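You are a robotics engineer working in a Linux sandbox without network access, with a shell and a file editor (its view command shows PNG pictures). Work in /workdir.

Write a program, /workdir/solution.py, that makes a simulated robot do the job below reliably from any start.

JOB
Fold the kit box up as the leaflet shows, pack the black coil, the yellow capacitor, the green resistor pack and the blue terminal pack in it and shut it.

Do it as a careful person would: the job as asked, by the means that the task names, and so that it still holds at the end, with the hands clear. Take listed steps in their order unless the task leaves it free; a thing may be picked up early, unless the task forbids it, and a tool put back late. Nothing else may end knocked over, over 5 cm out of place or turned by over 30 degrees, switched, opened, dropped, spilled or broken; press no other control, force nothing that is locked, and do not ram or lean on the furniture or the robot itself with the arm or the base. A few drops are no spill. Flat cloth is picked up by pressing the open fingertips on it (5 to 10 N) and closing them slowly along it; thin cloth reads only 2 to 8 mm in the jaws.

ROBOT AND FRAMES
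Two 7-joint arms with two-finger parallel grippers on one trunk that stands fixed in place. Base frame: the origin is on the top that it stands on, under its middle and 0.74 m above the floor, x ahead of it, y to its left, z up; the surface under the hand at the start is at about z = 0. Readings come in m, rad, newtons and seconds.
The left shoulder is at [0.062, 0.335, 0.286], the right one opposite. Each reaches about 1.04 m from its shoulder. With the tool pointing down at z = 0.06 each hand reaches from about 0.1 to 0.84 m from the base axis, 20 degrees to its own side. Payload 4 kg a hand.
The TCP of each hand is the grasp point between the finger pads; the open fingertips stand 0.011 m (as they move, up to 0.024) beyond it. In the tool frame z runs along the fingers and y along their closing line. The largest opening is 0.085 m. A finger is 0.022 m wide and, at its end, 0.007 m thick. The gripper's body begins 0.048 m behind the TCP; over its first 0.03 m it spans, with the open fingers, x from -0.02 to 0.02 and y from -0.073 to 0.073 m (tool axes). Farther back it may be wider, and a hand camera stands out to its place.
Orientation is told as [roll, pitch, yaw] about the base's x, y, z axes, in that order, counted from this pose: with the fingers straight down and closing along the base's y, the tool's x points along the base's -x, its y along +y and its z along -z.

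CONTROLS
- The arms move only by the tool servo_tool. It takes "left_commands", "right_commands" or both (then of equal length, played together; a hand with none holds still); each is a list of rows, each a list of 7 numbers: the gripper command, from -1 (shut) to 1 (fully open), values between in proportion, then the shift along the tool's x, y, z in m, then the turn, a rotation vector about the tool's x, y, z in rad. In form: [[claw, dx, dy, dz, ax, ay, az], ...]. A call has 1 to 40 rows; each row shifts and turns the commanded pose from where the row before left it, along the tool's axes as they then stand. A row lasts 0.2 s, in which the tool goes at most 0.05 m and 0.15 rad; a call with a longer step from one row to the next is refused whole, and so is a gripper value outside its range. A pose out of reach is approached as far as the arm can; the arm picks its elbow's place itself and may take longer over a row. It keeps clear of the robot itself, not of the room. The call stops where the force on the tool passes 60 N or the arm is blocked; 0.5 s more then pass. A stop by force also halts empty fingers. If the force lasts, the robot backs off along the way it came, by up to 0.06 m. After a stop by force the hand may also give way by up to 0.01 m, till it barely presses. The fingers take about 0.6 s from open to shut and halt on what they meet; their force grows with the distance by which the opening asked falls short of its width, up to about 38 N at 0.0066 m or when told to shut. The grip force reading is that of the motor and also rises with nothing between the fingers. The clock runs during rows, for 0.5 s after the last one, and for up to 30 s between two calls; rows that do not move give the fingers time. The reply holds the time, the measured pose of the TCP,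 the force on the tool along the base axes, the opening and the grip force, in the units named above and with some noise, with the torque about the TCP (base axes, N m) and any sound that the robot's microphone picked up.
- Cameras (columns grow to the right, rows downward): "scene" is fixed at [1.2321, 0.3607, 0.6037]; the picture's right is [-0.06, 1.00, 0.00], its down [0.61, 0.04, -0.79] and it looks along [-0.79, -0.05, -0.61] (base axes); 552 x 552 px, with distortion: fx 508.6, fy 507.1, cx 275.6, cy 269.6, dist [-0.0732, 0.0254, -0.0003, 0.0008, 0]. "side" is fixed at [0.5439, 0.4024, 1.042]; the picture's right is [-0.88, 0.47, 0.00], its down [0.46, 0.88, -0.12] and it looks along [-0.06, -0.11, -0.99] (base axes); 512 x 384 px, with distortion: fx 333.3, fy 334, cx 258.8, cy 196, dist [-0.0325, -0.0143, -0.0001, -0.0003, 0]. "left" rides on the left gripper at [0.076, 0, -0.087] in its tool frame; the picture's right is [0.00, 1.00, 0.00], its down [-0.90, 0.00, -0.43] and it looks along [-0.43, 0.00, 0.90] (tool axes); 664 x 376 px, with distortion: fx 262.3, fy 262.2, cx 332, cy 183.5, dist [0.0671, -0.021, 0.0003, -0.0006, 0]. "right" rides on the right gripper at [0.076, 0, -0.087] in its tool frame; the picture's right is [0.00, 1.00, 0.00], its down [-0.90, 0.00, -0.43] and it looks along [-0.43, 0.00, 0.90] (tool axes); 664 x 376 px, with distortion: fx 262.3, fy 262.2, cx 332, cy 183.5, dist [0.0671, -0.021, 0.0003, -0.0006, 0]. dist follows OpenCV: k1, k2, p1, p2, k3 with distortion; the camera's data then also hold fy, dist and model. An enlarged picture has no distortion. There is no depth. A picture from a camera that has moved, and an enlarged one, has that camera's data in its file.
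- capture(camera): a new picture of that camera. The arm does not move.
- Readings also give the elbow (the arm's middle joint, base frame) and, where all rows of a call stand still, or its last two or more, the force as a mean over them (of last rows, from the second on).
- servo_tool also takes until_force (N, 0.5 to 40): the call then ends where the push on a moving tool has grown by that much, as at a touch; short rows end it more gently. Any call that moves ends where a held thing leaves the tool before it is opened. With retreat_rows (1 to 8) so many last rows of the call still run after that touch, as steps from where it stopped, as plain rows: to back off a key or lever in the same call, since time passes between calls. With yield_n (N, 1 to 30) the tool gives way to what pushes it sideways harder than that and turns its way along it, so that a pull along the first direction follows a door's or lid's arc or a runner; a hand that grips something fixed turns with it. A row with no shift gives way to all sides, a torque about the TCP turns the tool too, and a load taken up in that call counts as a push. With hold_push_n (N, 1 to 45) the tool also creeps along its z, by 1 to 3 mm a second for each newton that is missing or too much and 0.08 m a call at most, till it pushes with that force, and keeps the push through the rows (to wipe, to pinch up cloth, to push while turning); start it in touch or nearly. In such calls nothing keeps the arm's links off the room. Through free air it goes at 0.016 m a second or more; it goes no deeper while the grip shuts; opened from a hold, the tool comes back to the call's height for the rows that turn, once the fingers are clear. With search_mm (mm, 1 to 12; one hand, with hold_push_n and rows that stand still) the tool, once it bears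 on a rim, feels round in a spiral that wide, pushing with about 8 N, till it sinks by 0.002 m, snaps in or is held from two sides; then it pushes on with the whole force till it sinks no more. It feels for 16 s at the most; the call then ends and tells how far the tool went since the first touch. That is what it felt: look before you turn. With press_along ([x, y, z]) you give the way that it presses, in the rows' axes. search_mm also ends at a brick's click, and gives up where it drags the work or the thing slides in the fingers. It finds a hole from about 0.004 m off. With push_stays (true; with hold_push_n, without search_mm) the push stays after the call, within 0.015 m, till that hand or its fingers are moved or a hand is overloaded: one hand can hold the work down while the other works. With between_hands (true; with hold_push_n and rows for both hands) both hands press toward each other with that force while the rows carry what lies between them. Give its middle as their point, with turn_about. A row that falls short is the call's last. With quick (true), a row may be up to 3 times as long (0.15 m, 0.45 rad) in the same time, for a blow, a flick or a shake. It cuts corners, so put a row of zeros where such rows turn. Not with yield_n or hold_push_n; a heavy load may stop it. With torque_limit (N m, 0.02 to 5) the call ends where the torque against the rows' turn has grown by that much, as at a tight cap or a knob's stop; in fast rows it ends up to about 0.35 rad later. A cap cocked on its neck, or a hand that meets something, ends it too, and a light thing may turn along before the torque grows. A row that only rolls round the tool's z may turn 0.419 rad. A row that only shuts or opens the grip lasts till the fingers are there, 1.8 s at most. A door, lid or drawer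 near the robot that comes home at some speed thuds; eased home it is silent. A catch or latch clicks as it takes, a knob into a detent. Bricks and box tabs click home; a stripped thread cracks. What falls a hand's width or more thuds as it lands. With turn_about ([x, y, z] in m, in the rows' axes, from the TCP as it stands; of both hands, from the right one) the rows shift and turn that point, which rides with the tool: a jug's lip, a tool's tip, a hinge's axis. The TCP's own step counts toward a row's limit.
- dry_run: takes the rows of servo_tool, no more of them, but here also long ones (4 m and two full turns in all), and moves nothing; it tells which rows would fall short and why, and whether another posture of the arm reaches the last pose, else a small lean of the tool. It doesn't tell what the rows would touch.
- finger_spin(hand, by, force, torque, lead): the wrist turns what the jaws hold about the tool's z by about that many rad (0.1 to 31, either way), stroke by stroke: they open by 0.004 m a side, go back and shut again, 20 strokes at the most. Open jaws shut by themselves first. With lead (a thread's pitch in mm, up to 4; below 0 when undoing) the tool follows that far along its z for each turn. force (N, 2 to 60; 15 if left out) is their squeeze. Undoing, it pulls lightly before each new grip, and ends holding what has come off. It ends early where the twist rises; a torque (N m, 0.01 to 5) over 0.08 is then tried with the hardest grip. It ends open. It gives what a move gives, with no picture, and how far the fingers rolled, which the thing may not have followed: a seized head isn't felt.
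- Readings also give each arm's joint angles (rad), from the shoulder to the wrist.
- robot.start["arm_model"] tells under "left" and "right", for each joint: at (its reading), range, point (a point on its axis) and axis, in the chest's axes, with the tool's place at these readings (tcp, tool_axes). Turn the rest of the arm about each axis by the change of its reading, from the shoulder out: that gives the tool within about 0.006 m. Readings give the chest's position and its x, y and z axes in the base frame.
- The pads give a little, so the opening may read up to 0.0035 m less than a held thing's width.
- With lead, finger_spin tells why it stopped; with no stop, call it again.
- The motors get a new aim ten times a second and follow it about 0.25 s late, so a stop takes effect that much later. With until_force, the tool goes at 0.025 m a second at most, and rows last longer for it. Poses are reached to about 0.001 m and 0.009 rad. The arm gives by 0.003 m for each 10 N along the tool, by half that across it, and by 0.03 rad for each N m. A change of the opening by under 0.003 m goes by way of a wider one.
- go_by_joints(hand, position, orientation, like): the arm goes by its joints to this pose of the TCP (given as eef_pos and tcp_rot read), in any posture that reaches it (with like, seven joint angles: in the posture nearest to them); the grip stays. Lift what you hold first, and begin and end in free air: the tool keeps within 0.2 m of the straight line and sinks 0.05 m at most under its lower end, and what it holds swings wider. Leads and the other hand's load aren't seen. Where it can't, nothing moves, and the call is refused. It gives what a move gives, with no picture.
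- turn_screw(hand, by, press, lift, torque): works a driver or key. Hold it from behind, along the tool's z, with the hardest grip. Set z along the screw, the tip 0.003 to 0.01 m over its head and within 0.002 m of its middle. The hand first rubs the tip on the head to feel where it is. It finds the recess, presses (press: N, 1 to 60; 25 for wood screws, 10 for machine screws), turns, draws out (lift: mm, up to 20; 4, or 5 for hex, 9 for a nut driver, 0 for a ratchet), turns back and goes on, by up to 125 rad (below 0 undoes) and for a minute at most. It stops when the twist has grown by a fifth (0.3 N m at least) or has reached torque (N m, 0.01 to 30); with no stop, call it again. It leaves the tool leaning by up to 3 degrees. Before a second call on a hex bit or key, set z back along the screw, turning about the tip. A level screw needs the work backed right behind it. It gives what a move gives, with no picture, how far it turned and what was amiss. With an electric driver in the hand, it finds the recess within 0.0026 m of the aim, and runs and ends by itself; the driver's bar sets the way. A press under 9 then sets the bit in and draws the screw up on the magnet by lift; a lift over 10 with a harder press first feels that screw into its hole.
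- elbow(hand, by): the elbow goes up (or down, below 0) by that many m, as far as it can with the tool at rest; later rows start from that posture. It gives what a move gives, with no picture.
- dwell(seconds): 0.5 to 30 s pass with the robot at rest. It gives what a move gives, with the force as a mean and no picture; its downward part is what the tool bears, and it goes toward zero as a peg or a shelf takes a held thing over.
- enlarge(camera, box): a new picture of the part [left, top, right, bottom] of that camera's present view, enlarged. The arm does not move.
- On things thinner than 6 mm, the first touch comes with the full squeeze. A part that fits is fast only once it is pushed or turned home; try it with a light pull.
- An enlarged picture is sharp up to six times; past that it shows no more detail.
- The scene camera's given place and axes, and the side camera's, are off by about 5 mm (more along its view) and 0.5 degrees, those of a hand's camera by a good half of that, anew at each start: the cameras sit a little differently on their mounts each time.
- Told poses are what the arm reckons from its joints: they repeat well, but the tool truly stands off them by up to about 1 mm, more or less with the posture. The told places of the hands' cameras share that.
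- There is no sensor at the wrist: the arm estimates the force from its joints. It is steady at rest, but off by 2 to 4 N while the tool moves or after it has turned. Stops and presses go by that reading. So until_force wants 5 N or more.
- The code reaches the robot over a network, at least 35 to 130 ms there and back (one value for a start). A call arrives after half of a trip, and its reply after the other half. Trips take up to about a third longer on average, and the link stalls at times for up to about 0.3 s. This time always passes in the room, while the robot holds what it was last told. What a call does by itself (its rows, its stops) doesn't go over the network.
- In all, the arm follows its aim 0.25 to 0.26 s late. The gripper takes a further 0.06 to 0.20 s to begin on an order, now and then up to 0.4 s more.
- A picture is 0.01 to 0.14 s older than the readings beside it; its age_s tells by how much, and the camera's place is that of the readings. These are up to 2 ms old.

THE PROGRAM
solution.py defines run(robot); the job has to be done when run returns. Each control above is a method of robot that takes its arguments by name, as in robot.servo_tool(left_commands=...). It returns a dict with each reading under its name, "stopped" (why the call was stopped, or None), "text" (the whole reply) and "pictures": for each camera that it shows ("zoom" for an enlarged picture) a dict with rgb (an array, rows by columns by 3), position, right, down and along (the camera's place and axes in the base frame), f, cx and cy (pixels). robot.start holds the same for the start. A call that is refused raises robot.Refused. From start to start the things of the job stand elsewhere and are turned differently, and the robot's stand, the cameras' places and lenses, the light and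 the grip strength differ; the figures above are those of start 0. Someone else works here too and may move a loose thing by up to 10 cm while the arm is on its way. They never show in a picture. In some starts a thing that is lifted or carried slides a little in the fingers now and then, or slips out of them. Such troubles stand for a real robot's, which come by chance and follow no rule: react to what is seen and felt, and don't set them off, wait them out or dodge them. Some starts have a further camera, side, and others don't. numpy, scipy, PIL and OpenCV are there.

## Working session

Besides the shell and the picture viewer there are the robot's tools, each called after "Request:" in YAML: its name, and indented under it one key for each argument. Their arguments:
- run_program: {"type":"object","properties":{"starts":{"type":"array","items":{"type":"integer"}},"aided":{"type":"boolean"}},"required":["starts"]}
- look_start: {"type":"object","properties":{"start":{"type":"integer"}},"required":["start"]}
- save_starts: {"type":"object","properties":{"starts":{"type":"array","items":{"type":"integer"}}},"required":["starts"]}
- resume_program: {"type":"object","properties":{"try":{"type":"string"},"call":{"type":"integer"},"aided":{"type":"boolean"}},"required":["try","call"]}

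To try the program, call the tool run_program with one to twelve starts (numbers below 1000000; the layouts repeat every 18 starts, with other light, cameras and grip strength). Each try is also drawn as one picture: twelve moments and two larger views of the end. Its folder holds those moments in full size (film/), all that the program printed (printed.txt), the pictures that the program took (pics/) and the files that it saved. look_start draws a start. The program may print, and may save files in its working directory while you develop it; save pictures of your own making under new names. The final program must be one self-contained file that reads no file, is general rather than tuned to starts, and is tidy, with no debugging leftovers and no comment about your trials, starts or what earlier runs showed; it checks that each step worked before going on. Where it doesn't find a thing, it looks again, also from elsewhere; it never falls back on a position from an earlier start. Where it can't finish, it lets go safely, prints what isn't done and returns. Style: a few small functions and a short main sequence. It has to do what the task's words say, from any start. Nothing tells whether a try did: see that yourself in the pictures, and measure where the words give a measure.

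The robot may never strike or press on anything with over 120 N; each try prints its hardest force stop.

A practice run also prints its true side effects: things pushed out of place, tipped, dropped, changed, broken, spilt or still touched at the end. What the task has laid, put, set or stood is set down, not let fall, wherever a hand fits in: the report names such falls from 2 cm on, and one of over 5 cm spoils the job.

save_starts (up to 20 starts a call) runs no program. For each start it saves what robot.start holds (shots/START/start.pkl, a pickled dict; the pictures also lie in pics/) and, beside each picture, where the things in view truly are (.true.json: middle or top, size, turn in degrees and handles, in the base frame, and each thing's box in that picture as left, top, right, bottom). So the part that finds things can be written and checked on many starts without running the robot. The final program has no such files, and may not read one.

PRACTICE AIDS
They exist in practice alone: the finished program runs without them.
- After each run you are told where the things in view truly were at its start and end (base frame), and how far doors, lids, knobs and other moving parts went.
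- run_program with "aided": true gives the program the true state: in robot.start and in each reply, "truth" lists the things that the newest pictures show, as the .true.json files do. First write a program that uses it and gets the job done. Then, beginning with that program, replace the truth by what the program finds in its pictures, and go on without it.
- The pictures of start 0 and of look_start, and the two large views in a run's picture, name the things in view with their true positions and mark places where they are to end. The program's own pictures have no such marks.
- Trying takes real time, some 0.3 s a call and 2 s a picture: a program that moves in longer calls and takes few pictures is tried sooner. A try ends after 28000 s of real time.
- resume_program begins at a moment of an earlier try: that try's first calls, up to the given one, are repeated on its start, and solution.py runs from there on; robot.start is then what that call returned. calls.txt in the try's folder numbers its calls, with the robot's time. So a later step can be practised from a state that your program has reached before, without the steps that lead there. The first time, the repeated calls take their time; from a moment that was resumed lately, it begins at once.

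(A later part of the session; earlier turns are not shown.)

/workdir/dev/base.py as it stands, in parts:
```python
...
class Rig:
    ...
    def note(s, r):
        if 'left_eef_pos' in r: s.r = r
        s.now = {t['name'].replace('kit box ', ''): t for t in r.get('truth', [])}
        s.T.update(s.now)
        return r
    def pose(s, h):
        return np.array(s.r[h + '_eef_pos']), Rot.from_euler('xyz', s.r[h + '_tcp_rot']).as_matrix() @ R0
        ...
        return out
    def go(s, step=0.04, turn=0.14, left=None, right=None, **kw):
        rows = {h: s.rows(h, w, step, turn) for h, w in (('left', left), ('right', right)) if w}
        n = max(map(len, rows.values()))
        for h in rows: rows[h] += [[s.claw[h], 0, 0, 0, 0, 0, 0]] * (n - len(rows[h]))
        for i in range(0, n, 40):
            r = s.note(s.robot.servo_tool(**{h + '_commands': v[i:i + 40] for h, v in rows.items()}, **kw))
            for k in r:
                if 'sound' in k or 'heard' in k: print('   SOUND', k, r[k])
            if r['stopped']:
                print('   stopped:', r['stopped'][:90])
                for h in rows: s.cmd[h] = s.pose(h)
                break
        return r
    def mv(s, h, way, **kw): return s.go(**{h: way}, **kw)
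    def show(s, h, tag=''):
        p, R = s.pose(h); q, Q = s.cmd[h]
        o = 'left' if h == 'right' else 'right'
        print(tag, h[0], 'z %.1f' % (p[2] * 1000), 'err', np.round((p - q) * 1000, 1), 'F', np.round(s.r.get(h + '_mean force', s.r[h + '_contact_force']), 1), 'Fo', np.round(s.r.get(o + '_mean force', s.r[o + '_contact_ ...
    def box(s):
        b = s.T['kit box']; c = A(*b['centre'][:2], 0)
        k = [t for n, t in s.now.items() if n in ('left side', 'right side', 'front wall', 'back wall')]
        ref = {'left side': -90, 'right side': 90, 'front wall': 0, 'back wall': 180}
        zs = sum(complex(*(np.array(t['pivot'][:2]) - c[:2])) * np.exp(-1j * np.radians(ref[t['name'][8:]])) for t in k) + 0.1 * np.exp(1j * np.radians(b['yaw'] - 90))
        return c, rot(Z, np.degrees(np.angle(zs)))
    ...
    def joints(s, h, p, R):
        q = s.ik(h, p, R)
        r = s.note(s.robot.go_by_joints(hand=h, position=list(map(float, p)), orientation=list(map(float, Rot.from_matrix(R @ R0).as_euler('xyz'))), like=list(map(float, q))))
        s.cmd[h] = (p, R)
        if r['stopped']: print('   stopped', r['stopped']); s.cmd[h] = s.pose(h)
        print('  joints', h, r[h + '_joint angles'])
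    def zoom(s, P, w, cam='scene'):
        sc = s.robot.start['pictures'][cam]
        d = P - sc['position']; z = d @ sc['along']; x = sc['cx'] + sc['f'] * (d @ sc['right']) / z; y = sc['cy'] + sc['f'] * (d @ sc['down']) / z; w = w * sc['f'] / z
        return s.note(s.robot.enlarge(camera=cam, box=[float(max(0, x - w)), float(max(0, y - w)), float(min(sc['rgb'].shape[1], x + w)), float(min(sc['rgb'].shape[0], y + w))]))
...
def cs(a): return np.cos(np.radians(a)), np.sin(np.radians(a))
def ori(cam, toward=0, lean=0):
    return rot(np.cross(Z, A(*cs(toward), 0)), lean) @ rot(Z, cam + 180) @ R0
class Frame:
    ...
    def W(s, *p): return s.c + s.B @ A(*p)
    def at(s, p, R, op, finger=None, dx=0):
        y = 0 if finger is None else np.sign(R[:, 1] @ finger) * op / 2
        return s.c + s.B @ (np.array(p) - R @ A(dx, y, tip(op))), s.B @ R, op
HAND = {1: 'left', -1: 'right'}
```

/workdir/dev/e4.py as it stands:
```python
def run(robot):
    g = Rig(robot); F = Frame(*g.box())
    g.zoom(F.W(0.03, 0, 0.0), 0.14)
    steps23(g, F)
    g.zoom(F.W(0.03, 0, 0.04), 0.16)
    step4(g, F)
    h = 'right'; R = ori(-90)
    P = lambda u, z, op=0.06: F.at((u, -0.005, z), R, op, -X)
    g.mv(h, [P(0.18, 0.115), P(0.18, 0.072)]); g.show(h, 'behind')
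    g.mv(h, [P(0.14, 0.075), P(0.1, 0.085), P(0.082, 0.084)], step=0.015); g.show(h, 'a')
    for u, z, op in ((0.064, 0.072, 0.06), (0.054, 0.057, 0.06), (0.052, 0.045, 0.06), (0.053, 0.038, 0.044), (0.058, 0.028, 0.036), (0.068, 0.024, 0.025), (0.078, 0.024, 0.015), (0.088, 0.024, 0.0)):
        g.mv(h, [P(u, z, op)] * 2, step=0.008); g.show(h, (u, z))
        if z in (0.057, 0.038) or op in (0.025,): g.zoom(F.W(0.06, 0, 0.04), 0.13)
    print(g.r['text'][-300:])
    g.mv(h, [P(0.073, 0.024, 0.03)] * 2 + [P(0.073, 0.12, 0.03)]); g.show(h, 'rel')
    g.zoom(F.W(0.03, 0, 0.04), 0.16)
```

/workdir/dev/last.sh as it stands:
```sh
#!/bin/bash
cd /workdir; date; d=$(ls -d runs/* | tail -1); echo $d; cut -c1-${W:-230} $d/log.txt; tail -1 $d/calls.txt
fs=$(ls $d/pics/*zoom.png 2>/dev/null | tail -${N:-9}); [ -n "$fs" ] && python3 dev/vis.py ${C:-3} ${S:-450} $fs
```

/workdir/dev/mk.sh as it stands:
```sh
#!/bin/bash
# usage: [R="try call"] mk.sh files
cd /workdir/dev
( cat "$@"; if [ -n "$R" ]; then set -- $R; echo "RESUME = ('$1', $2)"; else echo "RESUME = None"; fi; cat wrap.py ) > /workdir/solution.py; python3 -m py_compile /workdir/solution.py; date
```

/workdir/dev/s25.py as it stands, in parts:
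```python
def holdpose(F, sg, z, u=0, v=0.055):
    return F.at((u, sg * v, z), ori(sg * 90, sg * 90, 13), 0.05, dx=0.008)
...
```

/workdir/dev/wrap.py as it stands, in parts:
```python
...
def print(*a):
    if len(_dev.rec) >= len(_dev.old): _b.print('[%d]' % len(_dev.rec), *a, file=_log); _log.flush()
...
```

View /workdir/tmp/a.png

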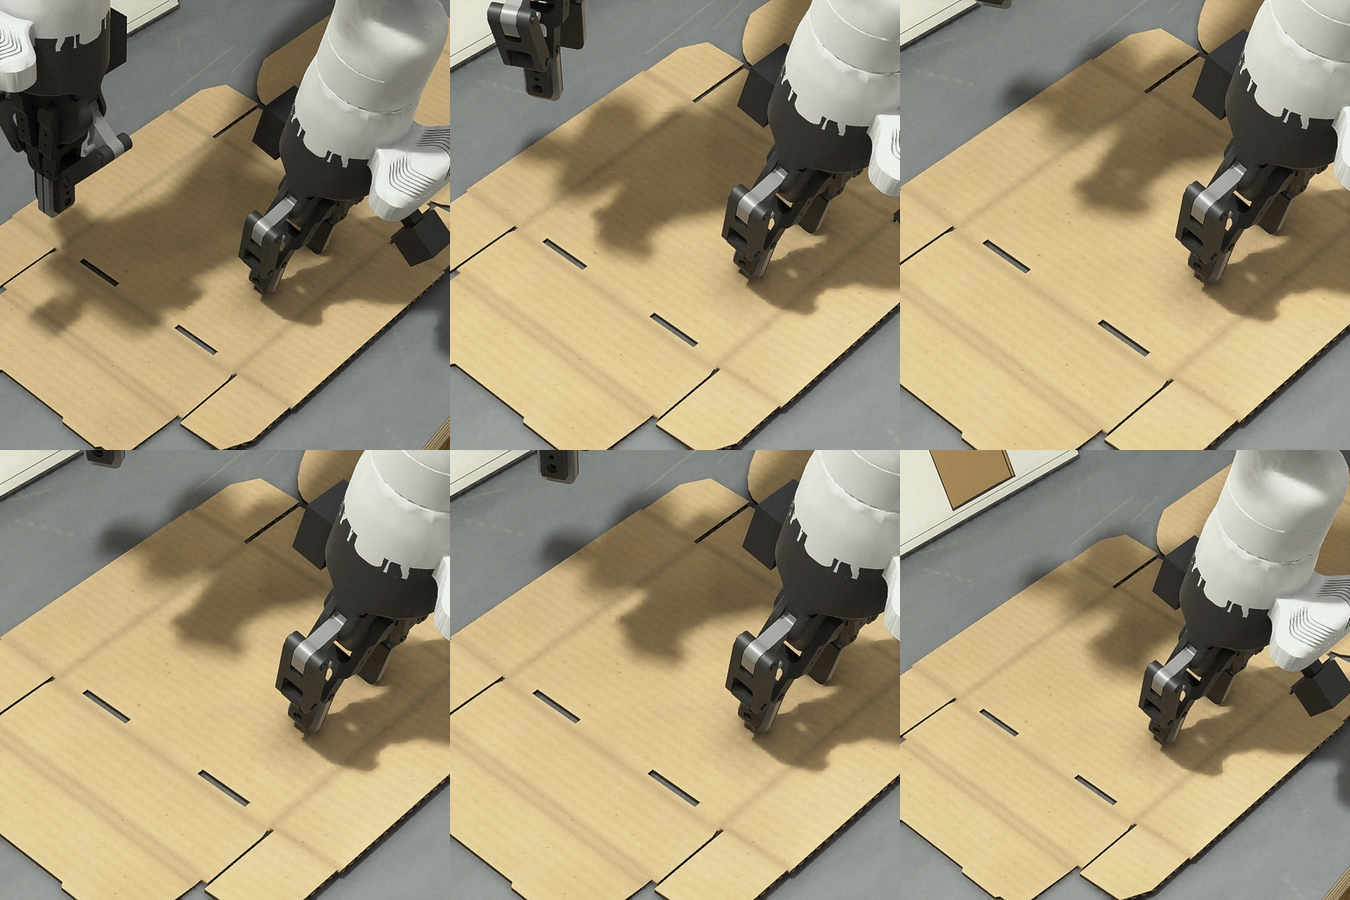

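```bash
cd /workdir/dev; cat > rec.py <<'E'
import pickle,zlib,sys,glob
def rec(n): return pickle.loads(zlib.decompress(open(glob.glob('/workdir/runs/%03d_*/rec.bin'%int(n))[0],'rb').read()))
if __name__=='__main__':
    st,R=rec(sys.argv[1]); a,b=map(int,sys.argv[2:4])
    for i,(n,k,r) in enumerate(R,1):
        if not a<=i<=b: continue
        if isinstance(r,str): print(i,n,'REFUSED',r); continue
        ex={x:r[x] for x in r if x not in st and x not in('left_mean force','right_mean force') and 'allow' not in x and 'still pressing' not in x}
        print(i,n,r.get('time'),r['stopped'] or '',ex or '',*([r.get('left_joint angles'),r.get('right_joint angles')] if len(sys.argv)>4 else []))
E
python3 rec.py 10 2 12 j; python3 rec.py 10 25 31 j
```

```text
2 go_by_joints 11.8   [0.105, 0.271, 0.033, 1.861, -0.279, 1.031, -1.417] [0.794, 0.347, -0.002, 1.396, 0.0, 1.398, 2.346]
3 servo_tool 17.2   [0.024, 0.623, -0.075, 2.079, -0.415, 0.475, -1.203] [1.176, 0.592, 0.651, 1.419, -0.365, 1.253, -0.572]
4 servo_tool 18.6   [0.017, 0.67, -0.087, 2.08, -0.429, 0.428, -1.18] [1.175, 0.59, 0.651, 1.419, -0.363, 1.253, -0.569]
5 servo_tool 19.8   [0.019, 0.67, -0.087, 2.08, -0.429, 0.428, -1.182] [1.175, 0.59, 0.651, 1.419, -0.363, 1.253, -0.569]
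6 servo_tool 22.6   [0.017, 0.67, -0.087, 2.08, -0.429, 0.428, -1.18] [1.045, 0.829, 0.452, 1.695, -0.689, 0.693, -0.276]
7 servo_tool 26.4   [0.017, 0.67, -0.087, 2.08, -0.429, 0.428, -1.18] [1.129, 0.881, 0.494, 1.454, -0.63, 0.857, -0.476]
8 servo_tool 27.6   [0.017, 0.67, -0.087, 2.08, -0.429, 0.428, -1.18] [1.129, 0.737, 0.545, 1.55, -0.59, 0.909, -0.436]
9 servo_tool 28.8 stopped in row 3 (left hand): the held thing left the tool; the commanded pose is now the measured one {'stopped in row 3 (left hand)': 'the held thing left the tool; the commanded pose is now the measured one'} [0.03, 0.623, -0.068, 2.084, -0.419, 0.464, -1.187] [1.14, 0.749, 0.565, 1.539, -0.613, 0.925, -0.56]
10 servo_tool 32.2   [0.031, 0.623, -0.068, 2.084, -0.419, 0.466, -1.187] [1.227, 0.962, 0.726, 1.574, -1.056, 0.864, -1.691]
11 servo_tool 33.4   [0.031, 0.623, -0.068, 2.084, -0.419, 0.466, -1.187] [1.225, 0.963, 0.726, 1.571, -1.054, 0.867, -1.691]
12 servo_tool 38.0   [-0.25, 0.681, -0.305, 2.068, 0.147, 0.433, -0.054] [1.225, 0.963, 0.726, 1.571, -1.054, 0.867, -1.693]
25 servo_tool 70.0   [0.033, 0.653, -0.072, 2.131, -0.478, 0.4, -1.141] [0.958, 1.012, 0.552, 0.974, -0.48, 1.262, -0.569]
26 enlarge None  {'3.04 times; it has an f, cx and cy of its own': ''} None None
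27 servo_tool 73.4  {'right hand out of reach, approached as far as the arm can': 'row 9 (row 9: joint 4 at its end (1 is at the shoulder); short by 0.006 m and 0.07 rad)'} [0.033, 0.653, -0.072, 2.131, -0.478, 0.4, -1.141] [0.716, 1.384, 0.677, 0.042, -0.724, 1.805, -1.894]
28 servo_tool 75.4   [0.033, 0.653, -0.072, 2.131, -0.478, 0.4, -1.141] [0.812, 1.223, 0.672, 0.363, -0.667, 1.712, -1.785]
29 servo_tool 76.9   [0.033, 0.653, -0.072, 2.131, -0.478, 0.4, -1.141] [0.904, 1.073, 0.686, 0.628, -0.623, 1.642, -1.717]
30 servo_tool 78.7   [0.033, 0.653, -0.072, 2.131, -0.478, 0.4, -1.141] [1.035, 0.944, 0.693, 1.005, -0.585, 1.443, -1.639]
31 enlarge None  {'3.42 times; it has an f, cx and cy of its own': ''} None None
```

```bash
cd /workdir; ls runs/010_start13/film; python3 dev/vis.py 3 500 runs/010_start13/film/0[378]*
```

```text
00_0s.png
01_12s.png
02_23s.png
03_28s.png
04_33s.png
05_48s.png
06_53s.png
07_69s.png
08_75s.png
09_82s.png
10_93s.png
11_98s.png
```

View /workdir/tmp/a.png

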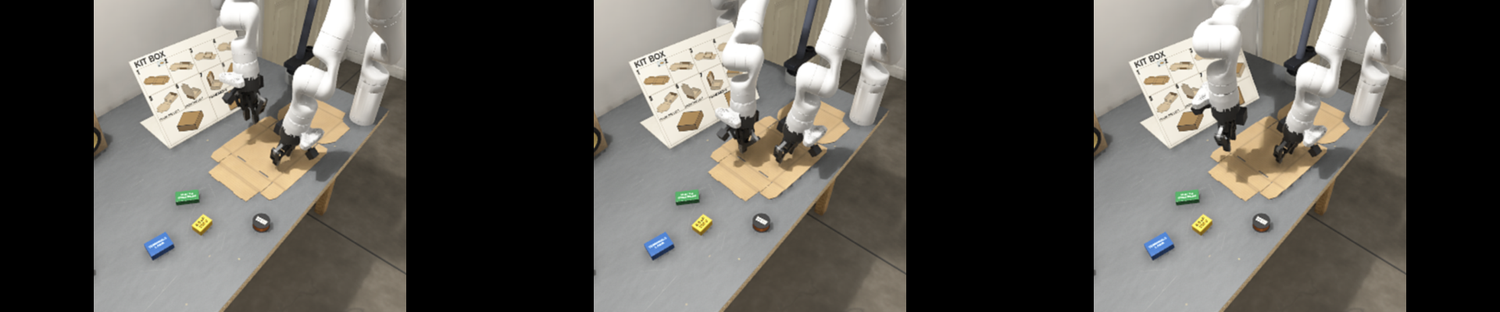

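```bash
cd /workdir/dev; python3 - <<'E'
s=open('base.py').read()
a=s.index("    def go(s,"); b=s.index("    def mv(s,")
s=s[:a]+'''    def go(s, step=0.04, turn=0.14, left=None, right=None, **kw):
        old = dict(s.cmd), dict(s.claw)
        rows = {h: s.rows(h, w or [], step, turn) for h, w in (('left', left), ('right', right)) if w or not kw}
        n = max(map(len, rows.values()))
        for h in rows: rows[h] += [[s.claw[h], 0, 0, 0, 0, 0, 0]] * (n - len(rows[h]))
        for i in range(0, n, 40):
            r = s.note(s.robot.servo_tool(**{h + '_commands': v[i:i + 40] for h, v in rows.items()}, **kw))
            for k in r:
                if k not in s.robot.start and 'mean' not in k and 'allow' not in k and 'stopped' not in k and 'still pressing' not in k: print('   NOTE', k, r[k])
            if r['stopped'] or 'out of reach' in r['text']:
                print('   stopped:', str(r['stopped'])[:90])
                for h in rows: s.cmd[h] = s.pose(h)
                if 'held thing' in str(r['stopped']): return s.go(step, turn, left and left[-1:], right and right[-1:], **kw)
                break
        return r
'''+s[b:]
open('base.py','w').write(s)
E
cat > e5.py <<'E'
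def run(robot):
    g = Rig(robot); F = Frame(*g.box())
    g.zoom(F.W(0.03, 0, 0.0), 0.14)
    g.joints('left', *holdpose(F, 1, 0.2)[:2])
    g.go(left=[F.at((0, 0.144, 0.05), ori(0), 0.03)], right=[F.at((0, -0.16, 0.3), ori(100), 0.05), F.at((0, -0.1, 0.2), ori(0), 0.05), holdpose(F, -1, 0.02), holdpose(F, -1, 0.004), holdpose(F, -1, -0.004), holdpose(F, -1, -0.012)]); g.show('right')
    h = 'left'
    for name, tilt, op, pre, angs in (('pad', 8, .03, 6, (4, 9, 15)), ('pad', 8, .03, 6, (2, 4, 6, 9, 12, 15)), ('pad', 8, .03, 10, (4, 9, 15)), ('pad', 4, .07, 6, (4, 9, 15)), ('pad', 4, .07, 3, (4, 9, 15)), ('pad', 8, .03, 3, (4, 9, 15)),
                                ('out', 0, 0, 6, (4, 9, 15)), ('out', -5, 0, 6, (4, 9, 15)), ('side', 0, 0, 10, (4, 9, 15)), ('pad', 8, .03, 6, (4, 9, 15))):
        F = Frame(*g.box())
        R = ori(90 if name == 'side' else 0, 90, tilt); off = {'pad': 0, 'out': 0.007, 'side': 0.011}[name]
        P = lambda v, z: F.at((0, v + off, z), R, op, Y)
        r = 0.0518 - pre / 1000
        arc = lambda r, a: P(0.0864 + r * cs(a)[0], 0.0005 + r * cs(a)[1])
        g.mv(h, [P(0.144, 0.01), P(0.144, 0.003), P(0.143, 0.0005), P(0.138, 0.0005), arc(r, 0), arc(r, 0)]); g.show(h, (name, tilt, pre, len(angs)))
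        g.mv(h, [arc(r, a) for a in angs]); g.show(h, '    lift')
        g.mv(h, [P(0.142, 0.014), P(0.14, 0.022), P(0.122, 0.02), P(0.122, 0.008), P(0.122, 0.002), P(0.122, 0.002)])
E
R="010_start13 2" ./mk.sh base.py s25.py e5.py
```

```text
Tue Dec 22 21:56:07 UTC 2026
```

Request:
resume_program:
  try: "010_start13"
  call: 2
  aided: true

```text
start 13: the program ran to its end; ended at 74 s after 31 calls; force stops 0; side effects: kit is still touched; kit right side is still touched; picture: runs/011_start13/film.png
truly, at the start (base frame, m): kit box middle [0.428, 0.177, 0.002], turned 86.0 degrees; black coil middle [0.666, 0.323, 0.011], turned -84.0 degrees; kit box inside top [0.426, 0.177, 0.003], turned 86.0 degrees; yellow capacitor middle [0.771, 0.206, 0.011], turned -178.0 degrees; green resistor pack middle [0.731, 0.107, 0.009], turned -41.0 degrees; blue terminal pack middle [0.886, 0.166, 0.011], turned 166.0 degrees; leaflet middle [0.405, -0.159, 0.133], turned 173.0 degrees; kit box right side middle [0.437, 0.289, 0.002], turned to 0.0 degrees (shut 90.0, open 0.0); kit box left side middle [0.419, 0.065, 0.002], turned to 0.0 degrees (shut 90.0, open 0.0); kit box right back ear middle [0.32, 0.298, 0.002], turned to 0.0 degrees (shut 90.0, open 0.0); kit box left back ear middle [0.303, 0.074, 0.002], turned to 0.0 degrees (shut 90.0, open 0.0); kit box right front ear middle [0.554, 0.28, 0.002], turned to -0.0 degrees (shut 90.0, open 0.0); kit box left front ear middle [0.536, 0.056, 0.002], turned to -0.0 degrees (shut 90.0, open 0.0); kit box back wall middle [0.311, 0.186, 0.002], turned to -0.0 degrees (shut 90.0, open 0.0); kit box left lid wing middle [0.188, 0.093, 0.002], turned to 0.0 degrees (shut 90.0,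 open 0.0); kit box right lid wing middle [0.204, 0.297, 0.002], turned to 0.0 degrees (shut 90.0, open 0.0)
truly, at the end (base frame, m): kit box middle [0.429, 0.177, 0.002], turned 85.0 degrees; black coil middle [0.666, 0.323, 0.011], turned -84.0 degrees; kit box inside top [0.427, 0.178, 0.003], turned 85.0 degrees; yellow capacitor middle [0.771, 0.206, 0.011], turned -178.0 degrees; green resistor pack middle [0.731, 0.107, 0.009], turned -41.0 degrees; blue terminal pack middle [0.886, 0.166, 0.011], turned 166.0 degrees; kit box right side middle [0.438, 0.289, 0.002], turned to -0.0 degrees (shut 90.0, open 0.0); kit box left side middle [0.42, 0.066, 0.002], turned to 0.1 degrees (shut 90.0, open 0.0); kit box right front ear middle [0.555, 0.28, 0.002], turned to 0.0 degrees (shut 90.0, open 0.0); kit box right back ear middle [0.321, 0.298, 0.002], turned to 0.1 degrees (shut 90.0, open 0.0); kit box front wall middle [0.546, 0.168, 0.002], turned to 0.0 degrees (shut 90.0, open 0.0); kit box back wall middle [0.312, 0.187, 0.002], turned to 0.1 degrees (shut 90.0, open 0.0); kit box left front ear middle [0.537, 0.056, 0.002], turned to 0.0 degrees (shut 90.0, open 0.0); kit box left back ear middle [0.304, 0.075, 0.002], turned to 0.1 degrees (shut 90.0, open 0.0); kit box wall top middle [0.574, 0.166, 0.002], turned to -0.0 degrees (shut 90.0, open 0.0); kit box inner wall middle [0.603, 0.164, 0.002], turned to -0.0 degrees (shut 90.0, open 0.0)
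truly, parts that move: kit box right side turns from 90 (shut) to 0 (open) degrees: 0 at the start, 0 to 12.8 on the way, -0 at the end; kit box left side turns from 90 (shut) to 0 (open) degrees: 0 at the start, 0 to 0.1 on the way, 0.1 at the end; kit box right back ear turns from 90 (shut) to 0 (open) degrees: 0 at the start, 0 to 0.1 on the way, 0.1 at the end; kit box left back ear turns from 90 (shut) to 0 (open) degrees: 0 at the start, 0 to 0.1 on the way, 0.1 at the end; kit box right front ear turns from 90 (shut) to 0 (open) degrees: -0 at the start, -0 to -0 on the way, 0 at the end; kit box left front ear turns from 90 (shut) to 0 (open) degrees: -0 at the start, -0 to -0 on the way, 0 at the end; kit box back wall turns from 90 (shut) to 0 (open) degrees: -0 at the start, -0 to 0.1 on the way, 0.1 at the end; kit box left lid wing turns from 90 (shut) to 0 (open) degrees: 0 at the start, 0 to 0 on the way, 0 at the end
```

```bash
N=6 C=3 S=450 /workdir/dev/last.sh
```

```text
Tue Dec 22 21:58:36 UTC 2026
runs/011_start13
[2]   joints left [0.105, 0.271, 0.033, 1.861, -0.279, 1.031, -1.417]
[3]  r z 24.7 err [ 2.3 -0.3 14.2] F [ 0.3 -6.1 28.3] Fo [ 2. -6. -2.] op 52.9 | 428,177,2 y86 t0 
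[4] ('pad', 8, 6, 3) l z 26.4 err [0.4 4.1 0.1] F [ 3.7  3.6 -3.1] Fo [ 0. -6. 28.] op 31.3 | 428,177,2 y86 t0 
[5]     lift l z 37.0 err [ 0.5  4.2 -1.1] F [ 2.8  4.1 -6.1] Fo [ 0. -6. 28.] op 31.3 | 428,177,2 y86 t0 RS=12
[7] ('pad', 8, 6, 6) l z 28.6 err [0.9 1.5 2.3] F [ 1.6 -1.   1.8] Fo [ 1. -6. 28.] op 29.9 | 428,177,2 y86 t0 
[8]     lift l z 38.5 err [0.3 0.5 0.4] F [ 2.7 -3.8 -5.6] Fo [ 1. -6. 28.] op 29.5 | 428,177,2 y86 t0 
[10] ('pad', 8, 10, 3) l z 26.3 err [0.5 7.7 0. ] F [ 2.7  8.1 -3.7] Fo [ 1. -5. 28.] op 32.0 | 428,177,2 y86 t0 
[11]     lift l z 36.4 err [ 0.7  7.7 -0.7] F [ 4.5  8.4 -4.4] Fo [ 1. -6. 28.] op 32.0 | 428,177,2 y86 t0 RS=12
[13] ('pad', 4, 6, 3) l z 19.1 err [ 0.4  4.9 -0.4] F [ 2.3  2.3 -3.5] Fo [ 1. -5. 28.] op 71.3 | 428,177,2 y86 t0 
[14]     lift l z 29.9 err [ 0.6  4.9 -1.4] F [ 3.6  3.5 -4.6] Fo [ 1. -6. 28.] op 71.3 | 428,177,2 y86 t0 RS=13
[16] ('pad', 4, 3, 3) l z 19.5 err [0.  2.4 0. ] F [ 1.8  0.3 -4.6] Fo [ 1. -5. 28.] op 70.6 | 428,177,2 y86 t0 
[17]     lift l z 32.2 err [0.3 0.  0.1] F [ 2.6 -3.8 -4.8] Fo [ 1. -5. 28.] op 69.5 | 428,177,2 y86 t0 
[19] ('pad', 8, 3, 3) l z 26.3 err [0.1 2.3 0. ] F [ 1.9  0.1 -2.6] Fo [ 1. -5. 28.] op 30.2 | 428,178,2 y86 t0 
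[20]     lift l z 39.4 err [0.4 0.5 0.5] F [ 3.1 -5.2 -2.2] Fo [ 1. -5. 28.] op 29.9 | 428,178,2 y86 t0 
[22] ('out', 0, 6, 3) l z 26.7 err [0.8 1.1 1.8] F [ 2.3 -3.2  2. ] Fo [ 1. -5. 28.] op 0.0 | 428,178,2 y86 t0 
[23]     lift l z 36.3 err [ 0.6  0.1 -0.5] F [ 3.7 -4.8 -2.4] Fo [ 1. -5. 28.] op 0.0 | 428,178,2 y86 t0 
[25] ('out', -5, 6, 3) l z 24.8 err [ 0.4  3.7 -0. ] F [ 4.3  2.6 -1.7] Fo [ 1. -5. 28.] op 0.0 | 428,178,2 y86 t0 
[26]     lift l z 36.9 err [0.2 0.5 0.2] F [ 2.9 -5.9 -2.3] Fo [ 1. -5. 28.] op 0.0 | 428,178,2 y86 t0 
[28] ('side', 0, 10, 3) l z 25.0 err [0.8 8.7 0.1] F [ 2.1 10.7 -0.5] Fo [ 1. -5. 28.] op 0.0 | 428,178,2 y86 t0 
[29]     lift l z 35.0 err [ 1.2  8.6 -0.8] F [ 3.9 12.  -2.8] Fo [ 1. -5. 28.] op 0.0 | 429,177,2 y85 t0 RS=11
[31] ('pad', 8, 6, 3) l z 26.8 err [0.8 4.3 0.5] F [ 3.8  3.8 -3.6] Fo [ 1. -5. 28.] op 31.3 | 429,177,2 y85 t0 
[32]     lift l z 37.5 err [ 0.7  4.6 -0.6] F [ 2.1  2.9 -6.3] Fo [ 1. -5. 28.] op 31.3 | 429,177,2 y85 t0 RS=13
33 74.3 s servo_tool
```

```bash
cd /workdir/dev; cat > s25.py <<'E'
def holdpose(F, sg, z, u=0, v=0.055):
    return F.at((u, sg * v, z), ori(sg * 90, sg * 90, 13), 0.05, dx=0.008)
def down(F, sg, **kw): return [holdpose(F, sg, z, **kw) for z in (0.08, 0.012, 0.006, 0.002, -0.004, -0.012)]
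def side(g, F, sg):
    h = HAND[sg]; R = ori(0, sg * 90, 7)
    P = lambda v, z: F.at((0, sg * v, z), R, 0.035, sg * Y)
    arc = lambda r, a: P(0.0864 + r * cs(a)[0], 0.0005 + r * cs(a)[1])
    g.mv(h, [P(0.145, 0.08), P(0.145, 0.01), P(0.145, 0.002), P(0.145, 0.0), P(0.142, 0.0), P(0.137, 0.0), P(0.132, 0.0), arc(0.041, 0), arc(0.041, 0)]); g.show(h, 'edge')
    g.mv(h, [arc(r, a) for r, a in ((.041, 5), (.041, 11), (.041, 18), (.042, 26), (.043, 35), (.045, 45), (.046, 56), (.045, 68), (.042, 80))] + [arc(0.040, a) for a in (92, 104, 116, 126, 133, 136)]); g.show(h, 'over')
    g.mv(h, [arc(0.044, 110), arc(0.05, 90), P(0.1, 0.085)]); g.show(h, 'rel')
def ears(g, F, sg):
    h = HAND[sg]; R = ori(0)
    for end in (-1, 1):
        def E(a, r=0.036, z=0.026):
            c, s = cs(a); d = 0.0015 + 0.011 * abs(s) + 0.008 * abs(c)
            return F.at((end * (0.088 + r * c + d * s), sg * (0.092 - r * s + d * c), z), R, 0)
        g.mv(h, [E(-40, z=0.085), E(-40, z=0.075), E(-40), E(-30)] + [E(a) for a in (0, 20, 40, 60, 80, 100, 115, 130, 140)]); g.show(h, 'ear')
        g.mv(h, [E(115), E(90, z=0.04), E(70, z=0.085)]); g.show(h, 'rel')
def steps23(g, F):
    g.joints('left', *holdpose(F, 1, 0.2)[:2])
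    over = lambda sg: F.at((0, sg * 0.145, 0.08), ori(0, sg * 90, 7), 0.035, sg * Y)
    g.go(left=[over(1)], right=[F.at((0, -0.16, 0.3), ori(100), 0.05), F.at((0, -0.1, 0.2), ori(0), 0.05)] + down(F, -1))
    side(g, F, 1)
    g.go(right=[holdpose(F, -1, 0.02), over(-1)], left=down(F, 1)); g.show('left')
    side(g, F, -1); ears(g, F, -1)
    g.go(left=[holdpose(F, 1, 0.08), F.at((-0.1, 0.12, 0.085), ori(0), 0)], right=down(F, -1, u=-0.015)); g.show('right')
    ears(g, F, 1)
def step4(g, F):
    h = 'left'; R = ori(90, 0, 6)
    P = lambda u, z: F.at((u, 0.012, z), R, 0.045, X)
    g.mv(h, [P(0.205, 0.08), P(0.205, 0.01), P(0.205, 0.002), P(0.205, 0.0), P(0.202, 0.0), P(0.197, 0.0), P(0.193, 0.0), P(0.189, 0.0), P(0.189, 0.0)]); g.show(h, 'edge')
    g.mv(h, [P(0.146 + r * cs(a)[0], 0.0005 + r * cs(a)[1]) for r, a in ((.043, 5), (.043, 11), (.043, 18), (.044, 26), (.045, 35), (.046, 45))]); g.show(h, 'lift')
    g.mv(h, [P(0.0913 + 0.091 * cs(a)[0], 0.091 * cs(a)[1]) for a in (28, 36, 45, 54)]); g.show(h, 'arc')
    g.mv(h, [P(0.125, 0.074), P(0.105, 0.065), P(0.090, 0.06)], step=0.012); g.show(h, 'up')
    g.zoom(F.W(0.06, 0, 0.04), 0.14)
    g.mv(h, [P(0.12, 0.1), P(0.16, 0.115)]); g.show(h, 'rel')
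E
sed -i "s/h = 'right'; R = ori(-90)/h = 'left'; R = ori(90)/; s/(u, -0.005, z)/(u, 0.005, z)/; /print(g.r\['text'\]/d" e4.py
R="010_start13 2" ./mk.sh base.py s25.py e4.py
```

```text
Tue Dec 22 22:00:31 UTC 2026
```

Request:
resume_program:
  try: "010_start13"
  call: 2
  aided: true

```text
start 13: the program ran to its end; ended at 94 s after 42 calls; force stops 0; side effects: kit is still touched; picture: runs/012_start13/film.png
truly, at the start (base frame, m): kit box middle [0.428, 0.177, 0.002], turned 86.0 degrees; black coil middle [0.666, 0.323, 0.011], turned -84.0 degrees; kit box inside top [0.426, 0.177, 0.003], turned 86.0 degrees; yellow capacitor middle [0.771, 0.206, 0.011], turned -178.0 degrees; green resistor pack middle [0.731, 0.107, 0.009], turned -41.0 degrees; blue terminal pack middle [0.886, 0.166, 0.011], turned 166.0 degrees; leaflet middle [0.405, -0.159, 0.133], turned 173.0 degrees; kit box right side middle [0.437, 0.289, 0.002], turned to 0.0 degrees (shut 90.0, open 0.0); kit box left side middle [0.419, 0.065, 0.002], turned to 0.0 degrees (shut 90.0, open 0.0); kit box right back ear middle [0.32, 0.298, 0.002], turned to 0.0 degrees (shut 90.0, open 0.0); kit box left back ear middle [0.303, 0.074, 0.002], turned to 0.0 degrees (shut 90.0, open 0.0); kit box right front ear middle [0.554, 0.28, 0.002], turned to -0.0 degrees (shut 90.0, open 0.0); kit box left front ear middle [0.536, 0.056, 0.002], turned to -0.0 degrees (shut 90.0, open 0.0); kit box back wall middle [0.311, 0.186, 0.002], turned to -0.0 degrees (shut 90.0, open 0.0); kit box left lid wing middle [0.188, 0.093, 0.002], turned to 0.0 degrees (shut 90.0, open 0.0); kit box right lid wing middle [0.204, 0.297, 0.002], turned to 0.0 degrees (shut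 90.0, open 0.0)
truly, at the end (base frame, m): kit box middle [0.42, 0.177, 0.002], turned 86.0 degrees; black coil middle [0.666, 0.323, 0.011], turned -84.0 degrees; kit box inside top [0.418, 0.178, 0.003], turned 86.0 degrees; yellow capacitor middle [0.771, 0.206, 0.011], turned -178.0 degrees; green resistor pack middle [0.731, 0.107, 0.009], turned -41.0 degrees; blue terminal pack middle [0.886, 0.166, 0.011], turned 166.0 degrees; kit box left side middle [0.413, 0.08, 0.025], turned to 64.6 degrees (shut 90.0, open 0.0); kit box left back ear middle [0.315, 0.111, 0.036], turned to 65.4 degrees (shut 90.0, open 0.0); kit box left front ear middle [0.514, 0.097, 0.036], turned to 66.8 degrees (shut 90.0, open 0.0); kit box back wall middle [0.303, 0.186, 0.002], turned to 0.1 degrees (shut 90.0, open 0.0); kit box front wall middle [0.537, 0.169, 0.002], turned to 0.2 degrees (shut 90.0, open 0.0); kit box wall top middle [0.566, 0.167, 0.002], turned to 2.3 degrees (shut 90.0, open 0.0); kit box right side middle [0.428, 0.287, 0.012], turned to 23.7 degrees (shut 90.0, open 0.0); kit box inner wall middle [0.594, 0.165, 0.002], turned to -1.5 degrees (shut 90.0, open 0.0); kit box right front ear middle [0.545, 0.279, 0.012], turned to -0.0 degrees (shut 90.0, open 0.0); kit box right back ear middle [0.311, 0.295, 0.012], turned to 0.0 degrees (shut 90.0, open 0.0)
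truly, parts that move: kit box right side turns from 90 (shut) to 0 (open) degrees: 0 at the start, 0 to 23.8 on the way, 23.7 at the end; kit box left side turns from 90 (shut) to 0 (open) degrees: 0 at the start, 0 to 134.6 on the way, 64.6 at the end; kit box right back ear turns from 90 (shut) to 0 (open) degrees: 0 at the start, 0 to 0 on the way, 0 at the end; kit box left back ear turns from 90 (shut) to 0 (open) degrees: 0 at the start, -0.8 to 131.4 on the way, 65.4 at the end; kit box right front ear turns from 90 (shut) to 0 (open) degrees: -0 at the start, -0 to -0 on the way, -0 at the end; kit box left front ear turns from 90 (shut) to 0 (open) degrees: -0 at the start, -0.8 to 133.6 on the way, 66.8 at the end; kit box back wall turns from 90 (shut) to 0 (open) degrees: -0 at the start, -0 to 0.2 on the way, 0.1 at the end; kit box left lid wing turns from 90 (shut) to 0 (open) degrees: 0 at the start, 0 to 0 on the way, 0 at the end
```

```bash
N=6 C=3 S=450 /workdir/dev/last.sh | sed 's/Fo \[[^]]*\]//'
```

```text
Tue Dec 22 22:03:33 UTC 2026
runs/012_start13
[2]   joints left [0.105, 0.271, 0.033, 1.861, -0.279, 1.031, -1.417]
[5] edge l z 25.5 err [ 0.2  7.6 -0.4] F [ 2.8  9.1 -2. ]  op 38.2 | 428,177,2 y86 t0 
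[6] over l z 54.1 err [-0.2 -0.1  0.4] F [ 2.2 -3.8 -1.7]  op 35.6 | 428,177,2 y85 t0 RS=24
[7] rel l z 110.6 err [-0.4  0.7  0.2] F [ 0.7 -5.1 -1.3]  op 35.6 | 428,177,2 y85 t0 RS=24
[8]    stopped: stopped in row 3 (right hand): the held thing left the tool; the commanded pose is now the
[9]  l z 23.8 err [ 4.   3.8 13.3] F [ 1.2  0.6 30.2]  op 55.1 | 429,175,2 y86 t0 RS=24
[10] edge r z 25.4 err [-0.2 -9.2 -0.5] F [  2.9 -15.8   9.7]  op 37.4 | 429,175,2 y86 t0 RS=24
[11] over r z 55.8 err [ 0.1 -1.9  2.1] F [ 5.  -4.5  8.8]  op 35.6 | 429,175,1 y86 t0 LS=135 RS=24
[12] rel r z 110.7 err [0.4 0.3 0.3] F [6.8 0.3 4.8]  op 34.9 | 429,175,2 y86 t0 LBE=-1 LFE=-1 LS=68 RS=24
[13] ear r z 51.0 err [-0.1  0.6  0.6] F [5.2 1.1 5.4]  op 0.0 | 429,175,2 y86 t0 LBE=131 LS=69 RS=24
[14] rel r z 109.8 err [-1.2  0.   0.4] F [5.8 0.5 4.9]  op 0.0 | 429,175,2 y86 t0 LBE=66 LS=65 RS=24
[15] ear r z 51.7 err [-0.5  1.7  1.3] F [ 6.3 -0.4  5.3]  op 0.0 | 429,175,2 y86 t0 LBE=66 LFE=134 LS=68 RS=24
[16] rel r z 110.0 err [0.3 1.  0.6] F [5.7 0.6 6. ]  op 0.0 | 429,175,2 y86 t0 LBE=66 LFE=67 LS=65 RS=24
[17]    stopped: stopped in row 3 (left hand): the held thing left the tool; the commanded pose is now the 
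[18]  r z 24.4 err [ 8.4  0.4 13.9] F [10.6 -3.9 24. ]  op 52.6 | 425,177,2 y86 t0 LBE=65 LFE=67 LS=65 RS=24
[19] ear l z 49.8 err [-1.1 -0.3 -0.6] F [ 1.8 -4.9 -1.2]  op 0.0 | 425,177,2 y85 t0 LBE=65 LFE=67 LS=65 RS=24
[20] rel l z 108.5 err [-1.3 -0.2 -0.9] F [ 3.8 -4.5 -1.6]  op 0.0 | 425,177,2 y85 t0 LBE=65 LFE=67 LS=65 RS=24
[21] ear l z 50.1 err [-1.5 -1.3 -0.3] F [ 2.4 -4.9 -1.4]  op 0.0 | 424,177,2 y85 t0 LBE=65 LFE=67 LS=65 RS=24
[22] rel l z 109.1 err [-0.6 -0.5 -0.3] F [ 1.4 -4.8 -2.6]  op 0.0 | 424,177,2 y85 t0 LBE=65 LFE=67 LS=65 RS=24
[24] edge l z 24.6 err [ 2.2 -0.7  0.2] F [ 9.2 -1.9 -0.2]  op 45.7 | 422,177,2 y86 t0 LBE=65 LFE=67 LS=65 RS=24
[25] lift l z 59.0 err [ 3.5 -0.4  1.6] F [ 8.6 -3.1 -1.9]  op 46.1 | 421,177,2 y86 t0 FW=10 IW=10 LBE=65 LFE=67 LS=65 RS=24 WT=11
[26] arc l z 97.7 err [-0.8 -1.1 -0.3] F [ 3.2 -3.7 -1.9]  op 44.6 | 420,177,2 y86 t0 IW=-2 LBE=65 LFE=67 LS=65 RS=24 WT=2
[27] up l z 84.3 err [-1.3 -2.  -0.1] F [ 3.  -3.1 -0.8]  op 44.6 | 420,177,2 y86 t0 IW=-2 LBE=65 LFE=67 LS=65 RS=24 WT=2
[29] rel l z 139.2 err [-1.3 -0.7 -0.2] F [ 1.3 -3.6 -1.7]  op 44.6 | 420,177,2 y86 t0 IW=-2 LBE=65 LFE=67 LS=65 RS=24 WT=2
[30] behind l z 90.8 err [-1.5 -1.  -0.4] F [ 0.6 -2.9 -0.7]  op 60.8 | 420,177,2 y86 t0 IW=-2 LBE=65 LFE=67 LS=65 RS=24 WT=2
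[31] a l z 102.8 err [-0.7 -1.1 -0.4] F [ 1.9 -4.9 -0.1]  op 60.8 | 420,177,2 y86 t0 IW=-2 LBE=65 LFE=67 LS=65 RS=24 WT=2
[32] (0.064, 0.072) l z 90.8 err [-1.3 -1.5 -0.4] F [ 3.  -2.4 -1.7]  op 60.8 | 420,177,2 y86 t0 IW=-2 LBE=65 LFE=67 LS=65 RS=24 WT=2
[33] (0.054, 0.057) l z 75.3 err [-0.9 -1.1 -0.9] F [ 2.8 -2.3 -2.5]  op 60.8 | 420,177,2 y86 t0 IW=-2 LBE=65 LFE=67 LS=65 RS=24 WT=2
[35] (0.052, 0.045) l z 63.4 err [-1.1 -0.6 -0.8] F [ 1.1 -3.2 -1.8]  op 60.8 | 420,177,2 y86 t0 IW=-2 LBE=65 LFE=67 LS=65 RS=24 WT=2
[36] (0.053, 0.038) l z 60.1 err [-0.6 -1.1 -0.2] F [ 2.3 -4.1 -3. ]  op 44.6 | 420,177,2 y86 t0 IW=-2 LBE=65 LFE=67 LS=65 RS=24 WT=2
[38] (0.058, 0.028) l z 50.3 err [-1.6 -0.9 -1. ] F [ 2.1 -5.1 -0.5]  op 36.7 | 420,177,2 y86 t0 IW=-2 LBE=65 LFE=67 LS=65 RS=24 WT=2
[39] (0.068, 0.024) l z 47.7 err [-1.5 -1.3 -0.6] F [ 2.4 -1.3 -0.7]  op 24.8 | 420,177,2 y86 t0 IW=-2 LBE=65 LFE=67 LS=65 RS=24 WT=2
[41] (0.078, 0.024) l z 48.3 err [-0.8 -1.  -0.4] F [ 1.3 -6.   0. ]  op 14.8 | 420,177,2 y86 t0 IW=-2 LBE=65 LFE=67 LS=65 RS=24 WT=2
[42] (0.088, 0.024) l z 47.6 err [-0.8 -0.9 -0.8] F [ 3.1 -2.8 -0.7]  op 0.0 | 420,177,2 y86 t0 IW=-2 LBE=65 LFE=67 LS=65 RS=24 WT=2
[43] rel l z 143.9 err [-0.8 -1.4 -0. ] F [ 2.2 -3.7  1. ]  op 29.9 | 420,177,2 y86 t0 IW=-2 LBE=65 LFE=67 LS=65 RS=24 WT=2
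44 94.0 s enlarge
```

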